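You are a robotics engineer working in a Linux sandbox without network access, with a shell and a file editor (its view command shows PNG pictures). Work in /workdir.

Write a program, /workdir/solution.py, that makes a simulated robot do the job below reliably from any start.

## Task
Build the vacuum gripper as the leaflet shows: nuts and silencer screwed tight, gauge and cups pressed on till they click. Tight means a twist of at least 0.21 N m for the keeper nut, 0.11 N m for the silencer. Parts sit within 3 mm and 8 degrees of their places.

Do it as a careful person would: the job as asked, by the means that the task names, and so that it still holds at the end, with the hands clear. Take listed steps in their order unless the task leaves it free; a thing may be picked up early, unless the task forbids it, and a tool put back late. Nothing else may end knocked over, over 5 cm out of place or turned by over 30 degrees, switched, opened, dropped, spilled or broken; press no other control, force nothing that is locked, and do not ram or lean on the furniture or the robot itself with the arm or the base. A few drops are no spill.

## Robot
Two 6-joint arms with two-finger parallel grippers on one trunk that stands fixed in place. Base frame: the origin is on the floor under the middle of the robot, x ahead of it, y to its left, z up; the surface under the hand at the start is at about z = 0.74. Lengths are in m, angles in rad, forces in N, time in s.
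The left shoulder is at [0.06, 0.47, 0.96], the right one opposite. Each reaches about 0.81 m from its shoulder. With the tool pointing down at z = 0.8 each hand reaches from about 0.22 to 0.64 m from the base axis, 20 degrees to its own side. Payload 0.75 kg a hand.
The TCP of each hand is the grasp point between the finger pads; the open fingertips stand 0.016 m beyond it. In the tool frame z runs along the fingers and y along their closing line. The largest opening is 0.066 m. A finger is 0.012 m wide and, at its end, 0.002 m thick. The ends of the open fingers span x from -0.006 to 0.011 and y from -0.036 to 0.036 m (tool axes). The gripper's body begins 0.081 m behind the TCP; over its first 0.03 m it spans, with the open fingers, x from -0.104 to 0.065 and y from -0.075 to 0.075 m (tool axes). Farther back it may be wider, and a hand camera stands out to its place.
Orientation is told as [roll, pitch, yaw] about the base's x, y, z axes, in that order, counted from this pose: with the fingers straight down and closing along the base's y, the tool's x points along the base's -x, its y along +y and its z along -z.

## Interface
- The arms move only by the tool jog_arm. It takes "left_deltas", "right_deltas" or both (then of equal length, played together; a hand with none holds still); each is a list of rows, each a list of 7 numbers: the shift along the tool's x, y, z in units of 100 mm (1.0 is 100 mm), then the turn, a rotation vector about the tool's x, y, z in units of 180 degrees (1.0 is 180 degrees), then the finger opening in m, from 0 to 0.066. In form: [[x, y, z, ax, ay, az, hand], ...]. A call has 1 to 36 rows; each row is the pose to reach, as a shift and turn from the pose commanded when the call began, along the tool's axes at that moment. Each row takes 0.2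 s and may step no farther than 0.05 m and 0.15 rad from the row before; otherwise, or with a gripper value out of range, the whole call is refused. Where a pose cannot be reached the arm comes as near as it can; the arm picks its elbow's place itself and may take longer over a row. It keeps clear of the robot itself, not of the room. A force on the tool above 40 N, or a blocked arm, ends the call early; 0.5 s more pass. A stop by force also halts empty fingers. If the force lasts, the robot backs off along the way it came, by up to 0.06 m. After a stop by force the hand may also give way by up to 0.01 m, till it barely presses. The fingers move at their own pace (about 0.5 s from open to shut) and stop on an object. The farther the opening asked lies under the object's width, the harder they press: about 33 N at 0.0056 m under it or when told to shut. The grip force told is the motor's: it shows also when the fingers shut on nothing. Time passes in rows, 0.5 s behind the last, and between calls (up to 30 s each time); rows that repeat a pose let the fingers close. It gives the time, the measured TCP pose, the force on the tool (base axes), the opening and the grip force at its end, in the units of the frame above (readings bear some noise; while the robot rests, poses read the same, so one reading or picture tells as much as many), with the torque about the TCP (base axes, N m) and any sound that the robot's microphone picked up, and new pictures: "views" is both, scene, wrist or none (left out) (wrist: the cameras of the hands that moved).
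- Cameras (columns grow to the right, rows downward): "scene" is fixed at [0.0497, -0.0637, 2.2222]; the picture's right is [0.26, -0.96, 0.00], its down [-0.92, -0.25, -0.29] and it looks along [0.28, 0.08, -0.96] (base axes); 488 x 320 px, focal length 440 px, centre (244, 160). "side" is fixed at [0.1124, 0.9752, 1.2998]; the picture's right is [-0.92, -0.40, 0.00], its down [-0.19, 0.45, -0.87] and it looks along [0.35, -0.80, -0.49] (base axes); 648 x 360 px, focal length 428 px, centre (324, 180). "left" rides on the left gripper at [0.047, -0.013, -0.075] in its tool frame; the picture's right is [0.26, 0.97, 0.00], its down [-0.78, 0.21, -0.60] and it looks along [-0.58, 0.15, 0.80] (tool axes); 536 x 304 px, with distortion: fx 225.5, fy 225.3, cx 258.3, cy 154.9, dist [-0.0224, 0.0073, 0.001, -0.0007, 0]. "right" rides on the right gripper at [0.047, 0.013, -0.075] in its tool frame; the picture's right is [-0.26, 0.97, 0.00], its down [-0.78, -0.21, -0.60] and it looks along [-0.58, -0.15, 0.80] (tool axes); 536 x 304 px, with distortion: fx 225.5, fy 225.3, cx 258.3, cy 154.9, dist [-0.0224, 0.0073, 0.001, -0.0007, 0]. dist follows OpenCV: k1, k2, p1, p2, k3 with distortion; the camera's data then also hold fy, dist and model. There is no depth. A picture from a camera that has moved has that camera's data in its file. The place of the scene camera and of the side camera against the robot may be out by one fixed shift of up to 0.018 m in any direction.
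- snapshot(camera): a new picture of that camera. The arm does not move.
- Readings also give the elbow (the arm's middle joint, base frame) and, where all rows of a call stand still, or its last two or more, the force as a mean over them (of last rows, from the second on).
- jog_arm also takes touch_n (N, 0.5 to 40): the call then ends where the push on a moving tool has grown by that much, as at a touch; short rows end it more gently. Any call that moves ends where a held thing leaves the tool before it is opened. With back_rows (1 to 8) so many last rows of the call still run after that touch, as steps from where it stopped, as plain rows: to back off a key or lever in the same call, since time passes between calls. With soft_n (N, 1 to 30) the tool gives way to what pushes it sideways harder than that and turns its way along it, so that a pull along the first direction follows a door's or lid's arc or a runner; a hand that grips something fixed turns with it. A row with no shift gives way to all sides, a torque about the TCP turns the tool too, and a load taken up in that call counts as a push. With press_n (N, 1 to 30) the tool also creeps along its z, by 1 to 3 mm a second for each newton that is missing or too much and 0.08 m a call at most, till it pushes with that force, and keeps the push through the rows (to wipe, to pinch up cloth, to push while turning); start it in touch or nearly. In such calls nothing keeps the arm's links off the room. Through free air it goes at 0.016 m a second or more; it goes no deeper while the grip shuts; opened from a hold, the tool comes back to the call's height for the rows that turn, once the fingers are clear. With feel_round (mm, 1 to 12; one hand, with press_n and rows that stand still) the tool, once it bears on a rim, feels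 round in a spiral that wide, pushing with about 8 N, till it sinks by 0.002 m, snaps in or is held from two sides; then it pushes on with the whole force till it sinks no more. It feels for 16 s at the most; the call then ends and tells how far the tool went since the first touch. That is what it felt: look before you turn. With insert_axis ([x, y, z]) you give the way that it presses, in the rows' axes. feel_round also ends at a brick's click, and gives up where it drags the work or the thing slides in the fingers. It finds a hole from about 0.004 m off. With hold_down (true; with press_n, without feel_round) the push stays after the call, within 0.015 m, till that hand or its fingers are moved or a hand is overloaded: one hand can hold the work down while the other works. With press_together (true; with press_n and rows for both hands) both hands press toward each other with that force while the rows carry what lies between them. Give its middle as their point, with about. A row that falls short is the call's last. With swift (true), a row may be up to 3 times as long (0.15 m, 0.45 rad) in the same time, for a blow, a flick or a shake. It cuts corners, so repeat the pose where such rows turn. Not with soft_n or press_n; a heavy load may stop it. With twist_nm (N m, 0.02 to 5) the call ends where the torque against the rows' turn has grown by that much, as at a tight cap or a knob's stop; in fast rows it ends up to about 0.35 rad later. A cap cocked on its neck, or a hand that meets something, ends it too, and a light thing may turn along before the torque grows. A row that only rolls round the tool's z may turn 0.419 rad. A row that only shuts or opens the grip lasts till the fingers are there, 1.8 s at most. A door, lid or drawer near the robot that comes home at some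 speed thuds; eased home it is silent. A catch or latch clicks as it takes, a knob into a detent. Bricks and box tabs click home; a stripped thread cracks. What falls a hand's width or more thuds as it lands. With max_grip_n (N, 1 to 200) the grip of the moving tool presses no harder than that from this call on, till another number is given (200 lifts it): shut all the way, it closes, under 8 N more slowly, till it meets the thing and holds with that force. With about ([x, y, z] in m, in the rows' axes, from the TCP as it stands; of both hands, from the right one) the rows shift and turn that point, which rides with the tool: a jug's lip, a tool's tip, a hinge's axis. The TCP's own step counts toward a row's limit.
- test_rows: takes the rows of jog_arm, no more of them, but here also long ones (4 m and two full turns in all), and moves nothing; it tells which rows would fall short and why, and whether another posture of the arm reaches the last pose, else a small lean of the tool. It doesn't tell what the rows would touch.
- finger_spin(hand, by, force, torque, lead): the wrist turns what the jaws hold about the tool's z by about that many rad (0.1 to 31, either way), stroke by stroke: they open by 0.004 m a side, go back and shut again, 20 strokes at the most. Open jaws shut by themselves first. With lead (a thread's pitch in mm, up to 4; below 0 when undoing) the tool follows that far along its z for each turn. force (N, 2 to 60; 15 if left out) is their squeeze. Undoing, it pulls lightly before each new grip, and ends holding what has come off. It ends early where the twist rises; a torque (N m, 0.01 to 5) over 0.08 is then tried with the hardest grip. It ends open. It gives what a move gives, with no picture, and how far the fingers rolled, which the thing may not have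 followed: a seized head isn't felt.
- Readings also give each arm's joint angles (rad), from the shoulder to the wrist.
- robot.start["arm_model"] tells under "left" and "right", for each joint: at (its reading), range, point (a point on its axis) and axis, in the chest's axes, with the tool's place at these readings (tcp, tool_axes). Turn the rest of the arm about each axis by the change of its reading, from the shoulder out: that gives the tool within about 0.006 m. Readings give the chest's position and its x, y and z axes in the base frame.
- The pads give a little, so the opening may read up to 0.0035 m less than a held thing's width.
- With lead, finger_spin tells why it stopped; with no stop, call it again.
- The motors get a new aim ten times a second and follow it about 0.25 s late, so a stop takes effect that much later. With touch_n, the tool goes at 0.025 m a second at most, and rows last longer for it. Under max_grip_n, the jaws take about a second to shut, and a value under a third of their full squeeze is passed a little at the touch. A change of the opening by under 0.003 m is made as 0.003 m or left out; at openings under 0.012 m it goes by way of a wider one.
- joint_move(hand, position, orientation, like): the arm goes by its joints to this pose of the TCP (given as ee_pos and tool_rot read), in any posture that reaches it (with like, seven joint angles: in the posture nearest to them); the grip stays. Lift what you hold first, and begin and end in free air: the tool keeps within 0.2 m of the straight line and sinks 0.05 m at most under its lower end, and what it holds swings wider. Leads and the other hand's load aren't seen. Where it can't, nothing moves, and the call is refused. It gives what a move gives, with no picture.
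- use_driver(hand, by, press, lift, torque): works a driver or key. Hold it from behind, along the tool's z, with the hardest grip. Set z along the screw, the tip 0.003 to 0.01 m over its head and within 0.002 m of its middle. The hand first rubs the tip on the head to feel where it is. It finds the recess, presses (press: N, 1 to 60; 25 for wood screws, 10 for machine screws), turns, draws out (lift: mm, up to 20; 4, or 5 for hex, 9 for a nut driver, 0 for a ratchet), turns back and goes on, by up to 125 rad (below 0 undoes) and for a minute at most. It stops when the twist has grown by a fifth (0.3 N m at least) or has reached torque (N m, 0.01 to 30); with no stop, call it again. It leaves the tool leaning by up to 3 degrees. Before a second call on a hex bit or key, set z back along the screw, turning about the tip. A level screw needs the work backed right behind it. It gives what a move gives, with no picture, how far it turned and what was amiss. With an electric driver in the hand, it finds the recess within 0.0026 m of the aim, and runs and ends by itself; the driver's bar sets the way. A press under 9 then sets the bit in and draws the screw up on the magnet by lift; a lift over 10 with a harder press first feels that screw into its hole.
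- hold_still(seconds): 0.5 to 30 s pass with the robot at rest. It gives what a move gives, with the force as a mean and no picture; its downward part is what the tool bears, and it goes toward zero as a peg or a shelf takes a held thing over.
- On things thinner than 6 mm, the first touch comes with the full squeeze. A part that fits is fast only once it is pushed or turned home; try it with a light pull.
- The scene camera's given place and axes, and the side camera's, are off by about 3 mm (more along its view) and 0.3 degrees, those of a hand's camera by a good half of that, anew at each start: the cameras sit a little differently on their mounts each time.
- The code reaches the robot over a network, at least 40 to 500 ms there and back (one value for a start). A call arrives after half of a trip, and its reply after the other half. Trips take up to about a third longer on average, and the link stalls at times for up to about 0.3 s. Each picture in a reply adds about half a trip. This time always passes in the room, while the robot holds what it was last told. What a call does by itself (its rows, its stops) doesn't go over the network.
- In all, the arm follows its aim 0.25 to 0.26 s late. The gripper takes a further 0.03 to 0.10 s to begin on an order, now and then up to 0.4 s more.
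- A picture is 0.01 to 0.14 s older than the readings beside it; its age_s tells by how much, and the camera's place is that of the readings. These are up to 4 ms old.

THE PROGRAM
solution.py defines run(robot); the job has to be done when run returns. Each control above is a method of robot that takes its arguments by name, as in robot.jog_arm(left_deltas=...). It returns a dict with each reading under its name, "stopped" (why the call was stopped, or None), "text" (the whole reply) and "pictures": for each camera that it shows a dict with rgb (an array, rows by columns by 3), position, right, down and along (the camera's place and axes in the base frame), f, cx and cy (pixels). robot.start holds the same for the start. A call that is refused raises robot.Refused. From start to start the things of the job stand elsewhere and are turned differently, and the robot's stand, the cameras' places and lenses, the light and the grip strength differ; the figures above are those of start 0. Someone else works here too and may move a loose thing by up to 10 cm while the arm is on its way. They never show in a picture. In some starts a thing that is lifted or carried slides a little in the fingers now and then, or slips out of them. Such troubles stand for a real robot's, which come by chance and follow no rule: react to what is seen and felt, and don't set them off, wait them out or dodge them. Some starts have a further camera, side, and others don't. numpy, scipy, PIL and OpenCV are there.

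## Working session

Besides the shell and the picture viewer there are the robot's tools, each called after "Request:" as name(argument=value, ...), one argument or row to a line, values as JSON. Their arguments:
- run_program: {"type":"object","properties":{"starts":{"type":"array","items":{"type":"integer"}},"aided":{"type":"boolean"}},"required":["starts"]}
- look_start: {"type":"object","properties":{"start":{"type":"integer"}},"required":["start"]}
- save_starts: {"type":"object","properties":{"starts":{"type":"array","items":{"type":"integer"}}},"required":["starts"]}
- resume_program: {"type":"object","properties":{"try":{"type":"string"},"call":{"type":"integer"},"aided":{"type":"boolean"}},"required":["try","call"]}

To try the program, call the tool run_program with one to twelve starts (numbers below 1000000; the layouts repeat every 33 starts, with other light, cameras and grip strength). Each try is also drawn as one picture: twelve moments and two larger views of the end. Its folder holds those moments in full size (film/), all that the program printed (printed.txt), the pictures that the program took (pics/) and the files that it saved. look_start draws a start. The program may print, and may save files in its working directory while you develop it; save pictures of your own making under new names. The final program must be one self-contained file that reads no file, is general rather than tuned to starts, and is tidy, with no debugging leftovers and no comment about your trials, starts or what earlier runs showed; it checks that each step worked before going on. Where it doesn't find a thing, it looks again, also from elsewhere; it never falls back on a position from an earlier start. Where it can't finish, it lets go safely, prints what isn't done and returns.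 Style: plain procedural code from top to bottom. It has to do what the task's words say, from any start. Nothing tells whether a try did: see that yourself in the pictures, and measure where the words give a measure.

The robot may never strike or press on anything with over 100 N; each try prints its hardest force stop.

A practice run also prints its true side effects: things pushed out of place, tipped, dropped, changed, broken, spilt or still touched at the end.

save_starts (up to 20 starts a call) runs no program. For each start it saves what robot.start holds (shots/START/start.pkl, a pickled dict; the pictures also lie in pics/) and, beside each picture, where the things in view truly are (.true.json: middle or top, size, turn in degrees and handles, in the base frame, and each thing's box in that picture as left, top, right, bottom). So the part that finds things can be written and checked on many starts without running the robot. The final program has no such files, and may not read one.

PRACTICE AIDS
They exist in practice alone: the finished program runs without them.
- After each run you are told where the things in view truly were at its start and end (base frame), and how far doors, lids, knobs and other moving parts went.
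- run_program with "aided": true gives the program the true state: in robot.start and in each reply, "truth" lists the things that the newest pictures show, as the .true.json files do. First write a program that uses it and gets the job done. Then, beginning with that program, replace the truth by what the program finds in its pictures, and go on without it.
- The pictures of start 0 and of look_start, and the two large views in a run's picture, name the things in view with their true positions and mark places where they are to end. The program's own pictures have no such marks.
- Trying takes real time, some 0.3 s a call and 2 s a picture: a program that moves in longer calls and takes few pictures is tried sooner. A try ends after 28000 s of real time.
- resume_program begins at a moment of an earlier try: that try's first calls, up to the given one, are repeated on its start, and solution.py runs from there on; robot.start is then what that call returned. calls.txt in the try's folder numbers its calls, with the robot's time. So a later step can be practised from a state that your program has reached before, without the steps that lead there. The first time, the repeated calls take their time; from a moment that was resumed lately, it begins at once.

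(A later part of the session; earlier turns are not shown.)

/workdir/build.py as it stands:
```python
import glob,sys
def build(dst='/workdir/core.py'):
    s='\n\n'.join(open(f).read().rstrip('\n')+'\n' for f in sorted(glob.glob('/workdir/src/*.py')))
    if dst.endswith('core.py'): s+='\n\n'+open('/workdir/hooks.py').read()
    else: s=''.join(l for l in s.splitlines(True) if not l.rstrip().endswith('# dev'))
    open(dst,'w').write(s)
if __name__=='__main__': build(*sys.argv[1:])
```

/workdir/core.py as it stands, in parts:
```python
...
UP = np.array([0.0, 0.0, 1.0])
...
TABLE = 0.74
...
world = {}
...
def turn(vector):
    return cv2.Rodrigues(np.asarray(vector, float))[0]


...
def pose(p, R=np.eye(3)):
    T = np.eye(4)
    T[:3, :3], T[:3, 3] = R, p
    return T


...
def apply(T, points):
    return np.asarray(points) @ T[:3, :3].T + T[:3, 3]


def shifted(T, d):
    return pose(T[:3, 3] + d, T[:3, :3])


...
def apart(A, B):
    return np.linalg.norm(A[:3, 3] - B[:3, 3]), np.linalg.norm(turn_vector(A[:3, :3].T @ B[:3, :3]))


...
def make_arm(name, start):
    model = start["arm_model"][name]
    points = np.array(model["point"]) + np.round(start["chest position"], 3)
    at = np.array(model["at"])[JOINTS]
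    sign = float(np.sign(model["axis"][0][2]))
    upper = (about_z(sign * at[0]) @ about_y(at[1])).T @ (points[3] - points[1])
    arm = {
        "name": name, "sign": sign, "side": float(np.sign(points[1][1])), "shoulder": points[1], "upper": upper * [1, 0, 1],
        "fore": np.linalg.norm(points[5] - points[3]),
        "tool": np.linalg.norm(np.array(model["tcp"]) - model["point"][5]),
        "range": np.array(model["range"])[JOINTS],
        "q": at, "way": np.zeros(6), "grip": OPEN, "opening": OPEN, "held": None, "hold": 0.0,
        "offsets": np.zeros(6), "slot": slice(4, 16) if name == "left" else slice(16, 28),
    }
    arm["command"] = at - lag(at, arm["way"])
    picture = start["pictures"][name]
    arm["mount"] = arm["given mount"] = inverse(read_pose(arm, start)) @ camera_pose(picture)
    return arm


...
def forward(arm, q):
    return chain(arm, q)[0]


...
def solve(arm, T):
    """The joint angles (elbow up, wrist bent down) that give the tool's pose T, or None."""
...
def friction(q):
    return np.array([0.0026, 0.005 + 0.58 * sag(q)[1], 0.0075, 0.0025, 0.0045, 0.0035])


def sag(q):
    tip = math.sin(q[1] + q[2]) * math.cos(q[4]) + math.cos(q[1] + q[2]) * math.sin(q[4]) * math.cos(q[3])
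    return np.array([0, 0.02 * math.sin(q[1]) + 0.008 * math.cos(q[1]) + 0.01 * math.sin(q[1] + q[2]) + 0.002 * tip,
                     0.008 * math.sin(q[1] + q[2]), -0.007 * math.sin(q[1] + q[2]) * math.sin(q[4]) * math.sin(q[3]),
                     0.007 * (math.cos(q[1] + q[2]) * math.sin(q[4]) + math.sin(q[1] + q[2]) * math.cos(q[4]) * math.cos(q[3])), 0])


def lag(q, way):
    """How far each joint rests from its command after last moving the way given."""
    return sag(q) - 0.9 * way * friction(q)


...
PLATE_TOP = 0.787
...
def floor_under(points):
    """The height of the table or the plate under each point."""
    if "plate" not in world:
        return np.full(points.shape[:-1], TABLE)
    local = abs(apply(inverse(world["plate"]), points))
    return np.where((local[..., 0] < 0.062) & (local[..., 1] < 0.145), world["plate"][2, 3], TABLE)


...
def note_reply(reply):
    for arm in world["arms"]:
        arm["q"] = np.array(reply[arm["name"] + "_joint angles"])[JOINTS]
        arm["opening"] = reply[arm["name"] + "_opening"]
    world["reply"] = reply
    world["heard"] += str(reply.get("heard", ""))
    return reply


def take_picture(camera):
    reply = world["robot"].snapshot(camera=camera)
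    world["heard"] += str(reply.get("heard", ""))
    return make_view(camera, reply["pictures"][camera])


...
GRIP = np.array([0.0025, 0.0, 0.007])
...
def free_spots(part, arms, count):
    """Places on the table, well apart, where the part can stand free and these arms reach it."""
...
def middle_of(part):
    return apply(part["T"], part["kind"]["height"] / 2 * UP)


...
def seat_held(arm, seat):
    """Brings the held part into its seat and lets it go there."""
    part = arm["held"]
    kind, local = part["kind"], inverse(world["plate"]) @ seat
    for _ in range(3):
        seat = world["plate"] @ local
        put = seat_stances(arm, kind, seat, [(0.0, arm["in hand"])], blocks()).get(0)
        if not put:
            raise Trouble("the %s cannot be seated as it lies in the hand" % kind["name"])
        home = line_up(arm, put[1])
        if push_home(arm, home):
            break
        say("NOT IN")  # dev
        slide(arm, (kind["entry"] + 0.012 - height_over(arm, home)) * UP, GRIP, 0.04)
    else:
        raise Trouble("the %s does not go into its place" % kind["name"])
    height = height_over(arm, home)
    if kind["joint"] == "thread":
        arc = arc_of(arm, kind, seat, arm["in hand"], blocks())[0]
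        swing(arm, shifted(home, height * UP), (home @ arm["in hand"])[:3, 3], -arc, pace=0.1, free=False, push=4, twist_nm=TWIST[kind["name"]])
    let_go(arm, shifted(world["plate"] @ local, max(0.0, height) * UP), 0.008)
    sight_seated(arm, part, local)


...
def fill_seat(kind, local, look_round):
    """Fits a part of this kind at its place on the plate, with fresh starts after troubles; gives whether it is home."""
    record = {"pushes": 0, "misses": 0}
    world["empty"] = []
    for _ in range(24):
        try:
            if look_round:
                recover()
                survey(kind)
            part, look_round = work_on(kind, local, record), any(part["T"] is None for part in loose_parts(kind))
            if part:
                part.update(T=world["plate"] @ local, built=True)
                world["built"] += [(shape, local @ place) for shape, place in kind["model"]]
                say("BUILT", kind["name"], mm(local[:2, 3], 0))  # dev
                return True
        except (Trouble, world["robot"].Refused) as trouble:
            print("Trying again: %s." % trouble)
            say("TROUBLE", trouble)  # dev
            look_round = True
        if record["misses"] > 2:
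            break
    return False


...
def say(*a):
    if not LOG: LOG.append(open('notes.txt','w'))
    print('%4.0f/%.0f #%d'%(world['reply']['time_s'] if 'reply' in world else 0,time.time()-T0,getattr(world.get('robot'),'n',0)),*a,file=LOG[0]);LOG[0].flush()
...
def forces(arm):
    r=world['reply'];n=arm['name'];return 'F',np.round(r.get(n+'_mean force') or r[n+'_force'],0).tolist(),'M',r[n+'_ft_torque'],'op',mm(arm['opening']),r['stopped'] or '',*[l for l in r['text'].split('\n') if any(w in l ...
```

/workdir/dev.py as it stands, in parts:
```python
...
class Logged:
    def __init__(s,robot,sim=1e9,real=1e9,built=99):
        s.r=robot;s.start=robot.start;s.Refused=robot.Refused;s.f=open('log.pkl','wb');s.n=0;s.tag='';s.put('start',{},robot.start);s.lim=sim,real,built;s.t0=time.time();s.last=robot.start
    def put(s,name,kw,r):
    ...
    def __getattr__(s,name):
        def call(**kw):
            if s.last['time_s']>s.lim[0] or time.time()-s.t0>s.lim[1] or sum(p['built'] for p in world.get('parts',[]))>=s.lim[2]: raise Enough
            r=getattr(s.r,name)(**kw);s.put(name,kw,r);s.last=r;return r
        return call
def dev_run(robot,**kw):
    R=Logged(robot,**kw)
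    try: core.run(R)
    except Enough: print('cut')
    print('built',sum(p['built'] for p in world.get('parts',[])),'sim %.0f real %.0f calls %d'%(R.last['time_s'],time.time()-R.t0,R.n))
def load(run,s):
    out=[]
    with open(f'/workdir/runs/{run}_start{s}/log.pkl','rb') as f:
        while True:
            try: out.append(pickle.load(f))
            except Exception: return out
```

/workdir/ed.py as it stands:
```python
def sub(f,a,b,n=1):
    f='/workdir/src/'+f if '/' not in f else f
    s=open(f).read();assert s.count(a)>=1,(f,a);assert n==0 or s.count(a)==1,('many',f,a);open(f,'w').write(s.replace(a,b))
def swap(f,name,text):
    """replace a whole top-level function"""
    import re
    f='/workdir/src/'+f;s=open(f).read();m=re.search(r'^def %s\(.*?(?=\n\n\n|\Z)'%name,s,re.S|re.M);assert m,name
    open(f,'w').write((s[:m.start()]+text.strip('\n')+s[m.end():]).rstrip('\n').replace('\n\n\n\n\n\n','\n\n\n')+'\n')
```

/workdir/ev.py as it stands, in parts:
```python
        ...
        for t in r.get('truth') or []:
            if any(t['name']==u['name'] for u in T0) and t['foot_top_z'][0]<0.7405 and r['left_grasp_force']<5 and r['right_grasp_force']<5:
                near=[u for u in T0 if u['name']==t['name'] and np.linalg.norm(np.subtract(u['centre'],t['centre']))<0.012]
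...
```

```bash
cd /workdir && python - <<'E'
from ed import *
sub('/workdir/dev.py',"if s.last['time_s']>s.lim[0] or","if s.t>s.lim[0] or")
sub('/workdir/dev.py',"s.last=r;return r","s.last=r;s.t=r.get('time_s',s.t);return r")
sub('/workdir/dev.py',"s.last=robot.start","s.last=robot.start;s.t=0")
sub('/workdir/dev.py',"    except Enough: print('cut')\n","    except Enough: print('cut')\n    except Exception as e:\n        import traceback;say(traceback.format_exc());print('CRASH',repr(e),traceback.extract_tb(e.__traceback__)[-1].name)\n")
sub('/workdir/dev.py',"(R.last['time_s'],","(R.t,")
sub('j_job.py','print("Trying again: %s." % trouble)\n','print("Trying again: %s." % trouble)\n')
E
cat > fake.py <<'E'
"""a kinematic stand-in for control-flow tests: perfect arm, perception patched. python fake.py RUN START [fault rate] [seed]"""
import sys,os,numpy as np,math,time
from dev import *
import core,dev
class Refused(Exception): pass
class Fake:
    Refused=Refused
    def __init__(s,run,n,rate,seed):
        L=load(run,n);s.start=L[0]['r'];s.scene=[e for e in L if e['call']=='snapshot' and 'scene' in e['r']['pictures']][0]['r']['pictures']['scene']
        s.A={h:core.make_arm(h,s.start) for h in('left','right')};s.t=0;s.op={h:0.066 for h in s.A};s.rate=rate;s.rng=np.random.default_rng(seed);s.turn=0
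    def reply(s):
        r={'stopped':None,'text':'','time_s':s.t,'pictures':{}}
        for h,a in s.A.items():
            q=np.zeros(7);q[core.JOINTS]=a['q'];r.update({h+'_joint angles':q,h+'_opening':s.op[h],h+'_force':[0,0,0],h+'_ft_torque':[0,0,0],h+'_grasp_force':0})
        return r
    def jog_arm(s,left_deltas=None,right_deltas=None,**kw):
        out={}
        for h,rows in(('left',left_deltas),('right',right_deltas)):
            if rows is None: continue
            assert 1<=len(rows)<=36;a=s.A[h];T0=core.forward(a,a['command']);last=np.eye(4);W=[w for w in world['arms'] if w['name']==h][0];held=W['held']
            for r in rows:
                D=core.pose(np.array(r[:3])/10,core.turn(np.array(r[3:6])*math.pi));d,an=core.apart(last,D);assert d<=0.05 and an<=0.15 and 0<=r[6]<=0.066,(d,an,r);last=D
                q=core.solve(a,T0@D);assert q is not None;a['command']=q;pl=0.9*core.friction(q);c=q+core.sag(q);new=np.clip(a['q'],c-pl,c+pl);s.t+=0.2
                if held:
                    F=forward(a,new)@W['in hand'];k=held['kind']
                    if floor_under(F[:3,3])>TABLE and F[2,3]<PLATE_TOP+(k['seat']/1000+0.005*(k['joint']=='thread')):
                        T=forward(a,new);new=solve(a,shifted(T,UP*(PLATE_TOP+k['seat']/1000+0.005*(k['joint']=='thread')-F[2,3])));out['heard']='snap'
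                a['q']=new
                if r[6]>0.004: s.op[h]=r[6]
                elif not held:
                    g=apply(forward(a,a['q']),GRIP);P=[p for p in world['parts'] if p['T'] is not None and np.linalg.norm(middle_of(p)-g)<0.05];P.sort(key=lambda p:np.linalg.norm(middle_of(p)-g))
                    s.op[h]=P[0]['kind']['width']-0.001 if P else 0
            if held and s.rng.random()<s.rate/4: s.op[h]=0;out['stopped']='the thing left the tool'
            elif s.rng.random()<s.rate/10: out['stopped']='force';a['command']=a['q']-lag(a['q'],W['way'])
            if 'twist_nm' in kw and not held:
                s.turn+=1
                if s.turn>12: out['stopped']='the torque grew';a['command']=a['q']-lag(a['q'],W['way'])
            elif held: s.turn=0
        s.t+=0.7;return dict(s.reply(),**out)
    def snapshot(s,camera):
        s.t+=0.3;return {'pictures':{camera:s.scene if camera=='scene' else s.start['pictures'][camera]}}
if __name__=='__main__':
    os.makedirs('/tmp/sm',exist_ok=True);os.chdir('/tmp/sm');rate=float(sys.argv[3]) if len(sys.argv)>3 else 0
    F=Fake(sys.argv[1],int(sys.argv[2]),rate,int(sys.argv[4]) if len(sys.argv)>4 else 0);real=core.fit;SHOW[0]=False;realc=core.colour_fit
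    def fit(view,model,T,spread,others=(),tries=3):
        if view['name']=='scene': return real(view,model,T,spread,others,tries)
        if F.rng.random()<rate: return None
        return dict(T=T,match=0.8,count=100,surprise=1,information=np.eye(6)*1e6,covariance=np.eye(6)*1e-8)
    core.fit=fit;core.colour_fit=lambda view,kind,T,reach=0.0:realc(view,kind,T,reach) if view['name']=='scene' and not world['handled'] else (0.8,T)
    Logged.put=lambda s,*a:setattr(s,'n',s.n+1)
    dev_run(F)
E
python build.py && time python fake.py 020 99; grep -c . /tmp/sm/notes.txt; tail -12 /tmp/sm/notes.txt | cut -c1-200
```

```text
Trying again: no filter is found that can be taken.
Trying again: no filter is found that can be taken.
Trying again: no filter is found that can be taken.
Not fitted: filter, filter, filter, filter, stem, stem, stem, stem, bar, bar, nut, nut, gauge, silencer, cup, cup, cup, cup.
built 1 sim 172 real 18 calls 100
151
 172/17 #100 scene cup 0.80 [672 -324 740] 1.0
 172/17 #100 scene cup 0.80 [384 -402 740] 1.0
 172/17 #100 scene cup 0.80 [531 -267 740] 1.0
 172/17 #100 scene nut 0.80 [447 -294 740] 1.0
 172/17 #100 scene nut 0.80 [510 -105 740] 1.0
 172/17 #100 scene gauge 0.80 [891 279 740] 1.0
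 172/17 #100 scene silencer 0.80 [351 183 740] 1.0
 172/17 #100 scene stem 0.80 [387 402 740] 1.0
 172/17 #100 scene stem 0.80 [561 576 740] 1.0
 172/17 #100 scene stem 0.80 [315 69 740] 1.0
 172/17 #100 scene stem 0.80 [897 -51 740] 1.0
 172/18 #100 TROUBLE no filter is found that can be taken
real	0m18.894s
user	0m18.861s
sys	0m0.316s
```

```bash
cd /workdir && python - <<'E'
from ed import *
sub('/workdir/fake.py',"    Logged.put=","""    rs=core.survey_scene
    def survey_scene(view):
        if not world['sightings']: return rs(view)
        for p in world['parts']:
            if p['T'] is None:
                S=free_spots(p,world['arms'][:1] if F.rng.random()<0.5 else world['arms'][1:],6);R=p['kind']['rests'];p.update(T=S[F.rng.integers(len(S))]@R[F.rng.integers(len(R))],seen=False)
    core.survey_scene=survey_scene;fp=core.find_plate;core.find_plate=lambda v:None if world['sightings'] else fp(v)
    Logged.put=""")
E
time python fake.py 020 99; grep -c . /tmp/sm/notes.txt; tail -12 /tmp/sm/notes.txt | cut -c1-200
```

```text
The vacuum gripper is built.
built 19 sim 1375 real 28 calls 795
700
1344/28 #780 SEATED cup [-0 -0 2.3] 
1358/28 #783   part cup m0.80 n100 s1 c0.80 up1.00
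1358/28 #783 approach cup miss [-0.3 -0.2 -45] turn 1.0 off [0 0 0]
1360/28 #785   part cup m0.80 n100 s1 c0.80 up1.00
1360/28 #785 approach cup miss [-0 -0 -18] turn 14.0 off [0 -0 0]
1362/28 #787   part cup m0.80 n100 s1 c0.80 up1.00
1362/28 #787 approach cup miss [-0 0 -0.1] turn 14.0 off [0 -0 0]
1363/28 #788 closed 46.0
1364/28 #789 press 2.0 h -0.0 d [-1 1.1 -0][7 6 -0] F [0, 0, 0] M [0, 0, 0] op 46.0 
1367/28 #793   part cup m0.80 n100 s1 c0.80 up1.00
1367/28 #793 SEATED cup [0 -0 0.4] 
1367/28 #793 BUILT cup [-40 -70]
real	0m28.815s
user	0m29.308s
sys	0m0.388s
```

```bash
cd /workdir && for a in "100 0.06 1" "101 0.06 2" "102 0.1 3" "103 0.1 4"; do echo == $a; timeout 130 python fake.py 020 $a | sort | uniq -c | sort -rn | head -12 | cut -c1-150; grep -A12 Traceback /tmp/sm/notes.txt | tail -8; done
```

```text
== 100 0.06 1
      2 Trying again: the stem is not as it was seen.
      2 Trying again: the cup is not as it was seen.
      1 built 19 sim 1383 real 35 calls 804
      1 Trying again: the stem slipped.
      1 Trying again: the nut is not as it was seen.
      1 Trying again: the left arm met something.
      1 Trying again: no cup is found that can be taken.
      1 The vacuum gripper is built.
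== 101 0.06 2
      3 Trying again: the cartridge slipped.
      3 Trying again: no cartridge is found that can be taken.
      2 Trying again: the cartridge is not as it was seen.
      1 built 0 sim 293 real 8 calls 161
      1 Not fitted: cartridge, filter, filter, filter, filter, stem, stem, stem, stem, bar, bar, nut, nut, gauge, silencer, cup, cup, cup, cup.
== 102 0.1 3
      4 Trying again: the stem is not as it was seen.
      3 Trying again: the silencer is not as it was seen.
      2 Trying again: the stem slipped.
      2 Trying again: the right arm met something.
      2 Trying again: the filter slipped.
      2 Trying again: the filter is not as it was seen.
      2 Trying again: the cup slipped.
      1 built 19 sim 1675 real 36 calls 988
      1 Trying again: the left arm met something.
      1 Trying again: the cup is not as it was seen.
      1 Trying again: the bar is not as it was seen.
      1 Trying again: no stem is found that can be taken.
== 103 0.1 4
      4 Trying again: the stem is not as it was seen.
      3 Trying again: the right arm met something.
      3 Trying again: no gauge is found that can be taken.
      2 Trying again: the left arm met something.
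      2 Trying again: the filter slipped.
      2 Trying again: no filter is found that can be taken.
      1 built 13 sim 1257 real 20 calls 710
      1 Trying again: the stem slipped.
      1 Not fitted: gauge, silencer, cup, cup, cup, cup.
```

Request:
run_program(
  starts=[122,123,124],
  aided=true,
)

```text
start 122: the program ran to its end; ended at 377 s after 285 calls; force stops 0; side effects: none; picture: runs/022_start122/film.png
truly, at the start (base frame, m): bronze filter middle [0.51, 0.368, 0.755], turned 94.0 degrees; cup stem middle [0.37, 0.169, 0.765], turned 53.0 degrees; bronze filter middle [0.442, 0.209, 0.755], turned -27.0 degrees; cup stem middle [0.33, 0.086, 0.765], turned -102.0 degrees; bronze filter middle [0.316, 0.161, 0.755], turned -144.0 degrees; cup stem middle [0.511, 0.117, 0.765], turned -75.0 degrees; bronze filter middle [0.305, 0.016, 0.755], turned 164.0 degrees; cup stem middle [0.37, 0.299, 0.765], turned -35.0 degrees; keeper bar middle [0.406, -0.414, 0.745], turned 96.0 degrees; keeper bar middle [0.305, -0.192, 0.745], turned 99.0 degrees; ejector cartridge middle [0.613, -0.157, 0.756], turned -166.0 degrees; bellows cup middle [0.603, -0.494, 0.758], turned 114.0 degrees; bellows cup middle [0.549, -0.376, 0.758], turned -178.0 degrees; bellows cup middle [0.33, -0.554, 0.758], turned -125.0 degrees; bellows cup middle [0.684, -0.379, 0.758], turned 32.0 degrees; keeper nut middle [0.411, -0.286, 0.75], turned 80.0 degrees
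truly, at the end (base frame, m): bronze filter middle [0.444, -0.17, 0.787], turned 7.0 degrees; cup stem middle [0.37, 0.169, 0.765], turned 53.0 degrees; bronze filter middle [0.445, -0.03, 0.788], turned 5.0 degrees; cup stem middle [0.33, 0.086, 0.765], turned -102.0 degrees; bronze filter middle [0.524, -0.171, 0.791], turned 152.0 degrees; cup stem middle [0.511, 0.117, 0.765], turned -75.0 degrees; bronze filter middle [0.525, -0.031, 0.787], turned 100.0 degrees; cup stem middle [0.37, 0.299, 0.765], turned -35.0 degrees; keeper bar middle [0.406, -0.414, 0.745], turned 96.0 degrees; keeper bar middle [0.305, -0.192, 0.745], turned 99.0 degrees; ejector cartridge middle [0.484, -0.218, 0.791], turned -130.0 degrees; bellows cup middle [0.603, -0.494, 0.758], turned 114.0 degrees; bellows cup middle [0.549, -0.376, 0.758], turned -178.0 degrees; bellows cup middle [0.33, -0.554, 0.758], turned -125.0 degrees; bellows cup middle [0.684, -0.379, 0.758], turned 32.0 degrees; keeper nut middle [0.411, -0.286, 0.75], turned 80.0 degrees
cut
built 5 sim 376 real 592 calls 286

start 123: the program ran to its end; ended at 467 s after 313 calls; force stops 1, the hardest at 44 N; side effects: none; picture: runs/022_start123/film.png
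truly, at the start (base frame, m): bronze filter middle [0.431, 0.261, 0.755], turned 125.0 degrees; cup stem middle [0.334, 0.293, 0.765], turned 50.0 degrees; bronze filter middle [0.315, 0.03, 0.755], turned 138.0 degrees; cup stem middle [0.49, 0.436, 0.765], turned 68.0 degrees; bronze filter middle [0.297, 0.237, 0.755], turned -115.0 degrees; cup stem middle [0.666, 0.447, 0.765], turned 86.0 degrees; bronze filter middle [0.456, 0.295, 0.755], turned -6.0 degrees; cup stem middle [0.409, 0.419, 0.765], turned -16.0 degrees; keeper bar middle [0.402, -0.224, 0.745], turned -92.0 degrees; keeper bar middle [0.32, -0.182, 0.745], turned -73.0 degrees; ejector cartridge middle [0.395, 0.05, 0.756], turned -36.0 degrees; bellows cup middle [0.649, -0.309, 0.758], turned -70.0 degrees; bellows cup middle [0.518, -0.191, 0.758], turned 78.0 degrees; bellows cup middle [0.594, -0.17, 0.758], turned 30.0 degrees; bellows cup middle [0.6, -0.042, 0.758], turned -150.0 degrees; keeper nut middle [0.489, -0.258, 0.75], turned -13.0 degrees
truly, at the end (base frame, m): bronze filter middle [0.445, 0.12, 0.791], turned 151.0 degrees; cup stem middle [0.334, 0.293, 0.765], turned 50.0 degrees; bronze filter middle [0.525, 0.12, 0.787], turned 156.0 degrees; cup stem middle [0.49, 0.436, 0.765], turned 68.0 degrees; bronze filter middle [0.445, -0.02, 0.787], turned 159.0 degrees; cup stem middle [0.666, 0.447, 0.765], turned 86.0 degrees; bronze filter middle [0.525, -0.02, 0.787], turned 75.0 degrees; cup stem middle [0.409, 0.419, 0.765], turned -16.0 degrees; keeper bar middle [0.402, -0.224, 0.745], turned -92.0 degrees; keeper bar middle [0.32, -0.182, 0.745], turned -73.0 degrees; ejector cartridge middle [0.485, -0.069, 0.788], turned -122.0 degrees; bellows cup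 middle [0.649, -0.309, 0.758], turned -70.0 degrees; bellows cup middle [0.518, -0.191, 0.758], turned 78.0 degrees; bellows cup middle [0.594, -0.17, 0.758], turned 30.0 degrees; bellows cup middle [0.624, -0.448, 0.758], turned -87.0 degrees; keeper nut middle [0.489, -0.258, 0.75], turned -13.0 degrees
cut
built 5 sim 467 real 721 calls 314

start 124: the program ran to its end; ended at 384 s after 270 calls; force stops 0; side effects: none; picture: runs/022_start124/film.png
truly, at the start (base frame, m): bronze filter middle [0.623, 0.103, 0.755], turned 155.0 degrees; cup stem middle [0.468, 0.213, 0.765], turned 101.0 degrees; bronze filter middle [0.415, 0.197, 0.755], turned -109.0 degrees; cup stem middle [0.508, 0.27, 0.765], turned -69.0 degrees; bronze filter middle [0.664, 0.395, 0.755], turned -58.0 degrees; cup stem middle [0.309, -0.003, 0.765], turned -144.0 degrees; bronze filter middle [0.636, -0.101, 0.755], turned -7.0 degrees; cup stem middle [0.353, 0.395, 0.765], turned -122.0 degrees; keeper bar middle [0.455, -0.374, 0.745], turned -107.0 degrees; keeper bar middle [0.316, -0.335, 0.745], turned -78.0 degrees; ejector cartridge middle [0.278, 0.078, 0.756], turned 107.0 degrees; bellows cup middle [0.764, -0.298, 0.758], turned 130.0 degrees; bellows cup middle [0.557, -0.223, 0.758], turned 75.0 degrees; bellows cup middle [0.471, -0.198, 0.758], turned -59.0 degrees; bellows cup middle [0.285, -0.077, 0.758], turned 174.0 degrees; keeper nut middle [0.632, -0.279, 0.75], turned 108.0 degrees
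truly, at the end (base frame, m): bronze filter middle [0.445, -0.07, 0.787], turned 134.0 degrees; cup stem middle [0.468, 0.213, 0.765], turned 101.0 degrees; bronze filter middle [0.445, 0.07, 0.787], turned -79.0 degrees; cup stem middle [0.508, 0.27, 0.765], turned -69.0 degrees; bronze filter middle [0.525, 0.07, 0.787], turned -95.0 degrees; cup stem middle [0.309, -0.003, 0.765], turned -144.0 degrees; bronze filter middle [0.525, -0.07, 0.787], turned -17.0 degrees; cup stem middle [0.353, 0.395, 0.765], turned -122.0 degrees; keeper bar middle [0.455, -0.374, 0.745], turned -107.0 degrees; keeper bar middle [0.316, -0.335, 0.745], turned -78.0 degrees; ejector cartridge middle [0.485, -0.118, 0.788], turned 76.0 degrees; bellows cup middle [0.764, -0.298, 0.758], turned 130.0 degrees; bellows cup middle [0.557, -0.223, 0.758], turned 75.0 degrees; bellows cup middle [0.471, -0.198, 0.758], turned -59.0 degrees; bellows cup middle [0.285, -0.077, 0.758], turned 174.0 degrees; keeper nut middle [0.632, -0.279, 0.75], turned 108.0 degrees
cut
built 5 sim 383 real 595 calls 271
```

```bash
cd /workdir && grep -E "PLAN|SEATED|TROUBLE|BUILT|STOP|NOT IN|GONE|shift|MOVED" runs/022_start122/notes.txt | cut -c1-170; echo; grep -E "SEATED|TROUBLE|STOP|NOT IN|GONE|shift|MOVED" runs/022_start12[34]/notes.txt | cut -d: -f2- | cut -c1-170
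```

```text
  52/58 #21 shift [7.4 6.7 8.8]
  60/71 #24 PLAN cartridge [0 -118] right True 0.96 lean 20 from [609 -165 740] to [481 -222 775]
 111/157 #66 SEATED cartridge [-0.3 -0.5 1] TRUE [484 -218] foot 774.0 tilt 3 yaw -130.0
 111/157 #66 BUILT cartridge [0 -118]
 118/167 #69 PLAN filter [40 70] right True 0.86 lean 25 from [299 11 740] to [522 -34 772]
 170/253 #114 SEATED filter [-0.1 -0.4 0.1] TRUE [525 -31] foot 772.0 tilt 0 yaw 100.0
 170/253 #114 BUILT filter [40 70]
 170/254 #114 PLAN filter [40 -70] right True 1.56 lean 30 from [313 157 740] to [521 -174 772]
 218/326 #159 SEATED filter [-0.2 -0.3 4.6] TRUE [524 -170] foot 777.0 tilt 2 yaw 149.0
 242/364 #181 SEATED filter [-0.2 -0.4 2.2] TRUE [524 -171] foot 775.0 tilt 3 yaw 152.0
 242/364 #181 BUILT filter [40 -70]
 242/364 #181 PLAN filter [-40 70] left True 0.99 lean 25 from [439 206 740] to [442 -34 772]
 294/454 #224 SEATED filter [0 0.1 0.2] TRUE [445 -30] foot 772.0 tilt 1 yaw 5.0
 294/454 #224 BUILT filter [-40 70]
 294/456 #224 PLAN filter [-40 -70] left False 1.54 lean 0 from [507 366 740] to [280 20 740]
 320/492 #240 PLAN filter [-40 -70] right True 0.4 lean 0 from [282 19 740] to [441 -174 772]
 376/592 #286 SEATED filter [-0.4 -0.2 -0.9] TRUE [444 -170] foot 772.0 tilt 3 yaw 7.0
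 376/592 #286 BUILT filter [-40 -70]

  56/67 #21 shift [22 -1.9 7]
 200/265 #105 SEATED cartridge [-0.2 -0.3 -2] TRUE [485 -68] foot 772.0 tilt 2 yaw -122.0
 265/353 #148 SEATED filter [-0.3 0.2 -0] TRUE [525 120] foot 772.0 tilt 2 yaw 156.0
 319/447 #189 SEATED filter [-0.3 0.1 0.1] TRUE [525 -20] foot 772.0 tilt 2 yaw 75.0
 366/530 #228 SEATED filter [-0.6 0.2 4.3] TRUE [444 120] foot 777.0 tilt 3 yaw 152.0
 398/593 #257 SEATED filter [-0.2 0.2 1.7] TRUE [445 120] foot 776.0 tilt 4 yaw 151.0
 464/716 #311 STOP stopped in row 1 (left hand): the force on the tool passed its limit at 44 N (the readings are from after the stop); the commanded pose is now the meas
 467/721 #314 SEATED filter [-0.1 0 0.1] TRUE [445 -20] foot 772.0 tilt 0 yaw 159.0
  53/55 #21 shift [-4.2 -4.9 9.6]
 123/169 #71 SEATED cartridge [-0.1 -0.1 -2.4] TRUE [485 -118] foot 772.0 tilt 2 yaw 76.0
 184/266 #117 SEATED filter [-0.7 0.2 0.2] TRUE [525 70] foot 772.0 tilt 2 yaw -95.0
 242/349 #160 SEATED filter [-0.2 -0 -0.1] TRUE [525 -70] foot 772.0 tilt 0 yaw -17.0
 298/441 #203 SEATED filter [0.3 0.2 -0.1] TRUE [445 70] foot 772.0 tilt 1 yaw -79.0
 345/533 #245 SEATED filter [-0 0.1 2] TRUE [445 -69] foot 774.0 tilt 4 yaw 135.0
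 383/595 #271 SEATED filter [0.1 0.2 0.2] TRUE [445 -70] foot 772.0 tilt 1 yaw 134.0
```

```bash
cd /workdir && awk '$2>="#114" ' runs/022_start122/notes.txt | sed -n '1,0p'; sed -n '/^ 170\/254/,/^ 242\/364/p' runs/022_start122/notes.txt | grep -v held | cut -c1-150 | cut -d' ' -f3- | awk '!/press/ || NR%2==0'
```

```text
  10/9 #4 scene bar 0.95 [294 -203 740] 1.0
#114 PLAN filter [40 -70] right True 1.56 lean 30 from [313 157 740] to [521 -174 772]
#116   part filter m0.85 n81 s1 c0.93 up1.00
#116 approach filter miss [3.2 2.9 -45.3] turn 7.0 off [1.7 2.5 1.3]
#118   part filter m0.88 n90 s2 c0.94 up1.00
#118 approach filter miss [-1.3 0.2 -18] turn 16.0 off [0.9 1.7 -0.1]
#120   part filter m0.94 n98 s0 c0.95 up1.00
#120 approach filter miss [0.5 0.6 1.6] turn 11.0 off [0.5 1.8 0.2]
#122   part filter m0.93 n98 s0 c0.96 up1.00
#122 approach filter miss [-0.4 0.5 -0.8] turn 13.0 off [0.3 1.9 0.4]
#123 closed 12.5
#127 offer m0.62 n174 s2 miss [1.3 -0.9 -30.5] turn [3 -2 0] TRUE [523 -169] foot 803.0 tilt 1 yaw 151.0
#129 offer m0.62 n180 s1 miss [-0.3 0.5 -21.8] turn [3 -2 0] TRUE [525 -171] foot 794.0 tilt 1 yaw 151.0
#131 offer m0.61 n196 s3 miss [0.1 0.1 -16.7] turn [3 -4 0] TRUE [525 -170] foot 789.0 tilt 1 yaw 150.0
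#132 entered 11.0 12.6 F [-1.0, -1.0, 6.0] M [-0.17, 0.23, -0.13] op 12.5 
#134 press 3.3 h 11.5 d [0.2 -0.1 0][6 4 6] F [0.0, 2.0, 6.0] M [-0.08, 0.01, -0.03] op 12.5 
#136 press 4.4 h 10.7 d [-0 0.3 0][7 2 -0] F [0.0, 0.0, 8.0] M [0.23, -0.07, 0.07] op 12.5 
#138 press 7.3 h 9.9 d [0.2 -0.6 0][2 1 -1] F [-5.0, -5.0, 9.0] M [0.22, -0.12, 0.1] op 12.5 
#140 press 10.8 h 8.5 d [0.4 -0 0][4 1 0] F [1.0, 2.0, 14.0] M [-0.19, 0.2, -0.11] op 12.5 
#142 press 10.9 h 7.4 d [0.1 -0.4 0][2 3 -0] F [-5.0, -4.0, 12.0] M [0.18, -0.2, 0.12] op 12.5 
#144 press 13.2 h 6.0 d [-0.5 0.7 0][1 0 8] F [-4.0, -3.0, 15.0] M [0.24, -0.09, 0.1] op 12.5 
#146 press 16.9 h 4.3 d [-0.9 -0 0][2 3 -0] F [-4.0, -2.0, 17.0] M [0.0, 0.08, -0.03] op 12.5 
#148 press 18.4 h 2.8 d [-0.5 0.1 0][1 2 0] F [-2.0, 2.0, 18.0] M [-0.2, 0.0, -0.06] op 12.5 
#150 press 20.1 h 2.0 d [-0.5 -0.1 0][4 6 -0] F [-6.0, -2.0, 20.0] M [0.14, -0.05, 0.05] op 12.5 
#152 press 21.6 h -1.3 d [-0.4 -0.5 0][3 6 -3] F [-3.0, 1.0, 20.0] M [-0.1, 0.18, -0.11] op 12.5 
#154 press 20.9 h -3.6 d [-0.5 0.7 0][0 5 2] F [-3.0, 2.0, 22.0] M [-0.12, 0.11, -0.2] op 12.5 
#159   part filter m0.81 n59 s2 c0.39 up1.00
#159 SEATED filter [-0.2 -0.3 4.6] TRUE [524 -170] foot 777.0 tilt 2 yaw 149.0
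#161   part filter m0.74 n44 s0 c0.55 up1.00
#161 approach filter miss [-0.4 -0.2 -45.4] turn 3.0 off [-1 0.6 -1.1]
#163   part filter m0.76 n55 s1 c0.68 up1.00
#163 approach filter miss [-0.8 0.2 -18.7] turn 10.0 off [-0.3 0.3 1.5]
#165   part filter m0.82 n66 s1 c0.60 up1.00
#165 approach filter miss [-0.4 -0.3 0] turn 12.0 off [-1 0.2 -0.3]
#166 closed 12.7
#168 press 3.7 h 3.3 d [-0.1 -0.1 -0][-1 1 0] F [2.0, 1.0, 10.0] M [-0.23, 0.26, -0.05] op 12.5 
#170 press 5.3 h 3.3 d [0.6 -0.5 -0][0 3 -3] F [-14.0, -7.0, 10.0] M [0.03, -0.08, 0.03] op 12.5 
#172 press 8.3 h 2.8 d [0.2 0.1 -0][-1 1 0] F [2.0, 1.0, 15.0] M [-0.04, 0.05, -0.03] op 12.5 
#174 press 13.2 h 2.8 d [0 0 -0][-1 2 0] F [6.0, 3.0, 14.0] M [-0.01, 0.01, -0.01] op 12.5 
#176 press 15.6 h -2.1 d [-0.2 -1 -0][-3 8 -3] F [-6.0, -5.0, 16.0] M [0.05, -0.11, 0.01] op 12.3 
#181   part filter m0.72 n47 s1 c0.54 up1.00
```

```bash
cd /workdir && grep -B14 STOP runs/022_start123/notes.txt | cut -c1-130 | cut -d' ' -f3-; for s in 122 123 124; do grep -E "press|SEATED" runs/022_start$s/notes.txt | awk '/press/{f=$4; h=$6; n++} /SEATED/{print n,f,h; n=0}' | tr '\n' ';'; echo; done; grep -E "learn|plate m" runs/022_start12[234]/notes.txt | cut -d' ' -f3- | cut -c1-110 | awk 'NR%4==0'; grep -h "  part" runs/022_start12[234]/notes.txt | awk '{print $5,$8}' | sort | head -5 | tr '\n' ' '; grep -h " held" runs/022_start12[234]/notes.txt | awk '{print $4}' | sort | head -5 | tr '\n' ' '; grep -h "SLID" runs/022_start12[234]/notes.txt | head -5
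```

```text
#297 press 12.7 h 5.9 d [-0.3 0.3 0][-3 -3 -0] F [6.0, -5.0, 14.0] M [0.18, 0.0, -0.04] op 12.5 
#298 press 13.4 h 4.4 d [0.1 0.3 0][-0 -3 2] F [-4.0, 7.0, 13.0] M [-0.28, -0.29, 0.04] op 12.5 
#299 press 13.4 h 3.7 d [0.2 0.6 0][2 -4 1] F [2.0, -1.0, 15.0] M [0.13, 0.05, 0.01] op 12.5 
#300 press 14.3 h 2.6 d [0.6 0.8 0][0 -2 -2] F [4.0, -2.0, 14.0] M [0.21, -0.05, -0.04] op 12.5 
#301 press 14.6 h 1.7 d [0.8 1 -0][1 -1 2] F [-2.0, 3.0, 15.0] M [0.04, -0.05, -0.06] op 12.5 
#302 press 15.2 h 0.1 d [-0.5 0.5 -0][2 0 -0] F [4.0, -3.0, 18.0] M [0.17, 0.09, -0.06] op 12.5 
#303 press 15.2 h 0.5 d [-0 0.5 -0][3 -2 -1] F [-3.0, 6.0, 19.0] M [0.05, -0.05, -0.02] op 12.5 
#304 press 18.2 h 1.1 d [0.2 0.2 -0][2 -1 1] F [-6.0, 11.0, 20.0] M [-0.14, -0.36, -0.04] op 12.5 
#305 press 21.5 h 0.4 d [-0.1 0.6 -0][4 0 2] F [4.0, -3.0, 22.0] M [0.07, -0.04, -0.07] op 12.5 
#306 press 22.3 h -2.8 d [-0.3 0.8 -0][8 3 -1] F [-6.0, 8.0, 21.0] M [-0.22, -0.32, -0.04] op 12.7 
#307 press 21.3 h -2.7 d [-0.1 1 -0][9 2 1] F [-9.0, 12.0, 23.0] M [-0.07, -0.04, -0.13] op 12.5 
#308 press 25.0 h -3.2 d [0 0.9 -0][7 1 1] F [3.0, 0.0, 33.0] M [0.18, -0.01, -0.1] op 12.5 
#309 press 26.0 h -3.3 d [-0.2 1.2 -0][9 2 1] F [3.0, 0.0, 33.0] M [0.3, 0.16, -0.14] op 12.5 
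#310 press 30.0 h -3.8 d [-0.2 1.2 -0][8 1 1] F [6.0, -3.0, 39.0] M [0.24, 0.09, -0.15] op 12.5 
#311 STOP stopped in row 1 (left hand): the force on the tool passed its limit at 44 N (the readings are from after the s
18 20.7 -4.1;21 20.8 -5.0;23 21.5 -4.9;11 14.6 -7.2;20 25.1 0.3;17 15.1 -4.4;
20 21.7 -4.2;20 18.7 -6.1;17 20.7 0.1;19 20.6 -4.5;16 29.5 -3.5;24 31.0 -4.5;
27 28.4 -4.9;23 29.0 -3.3;20 21.5 -0.5;21 25.1 -3.8;22 31.9 -2.1;12 15.4 -5.8;
29/32 #12 learn left m0.80 n267 s3 [-9 -5 3 35 4 -41] [484.3 -102.4 786.6]
52/58 #21 learn right m0.78 n287 s4 [-5 2 -0 -16 36 49] [481.7 -104.3 786.5]
31/37 #12 learn left m0.87 n335 s7 [27 3 5 -73 -74 -128] [495.7 51.5 786.8]
56/67 #21 learn right m0.79 n331 s2 [-19 6 -0 8 27 -18] [487.6 44.9 786.8]
29/30 #12 learn left m0.79 n299 s2 [-9 -3 -3 26 14 -36] [483.3 -1.7 786.6]
53/55 #21 learn right m0.78 n329 s1 [21 2 3 -56 -15 4] [484.7 -0.9 786.2]
m0.64 c0.63 m0.65 c0.94 m0.68 c0.70 m0.68 c0.80 m0.69 c0.47 m0.72 m0.78 m0.78 m0.79 m0.80 
```

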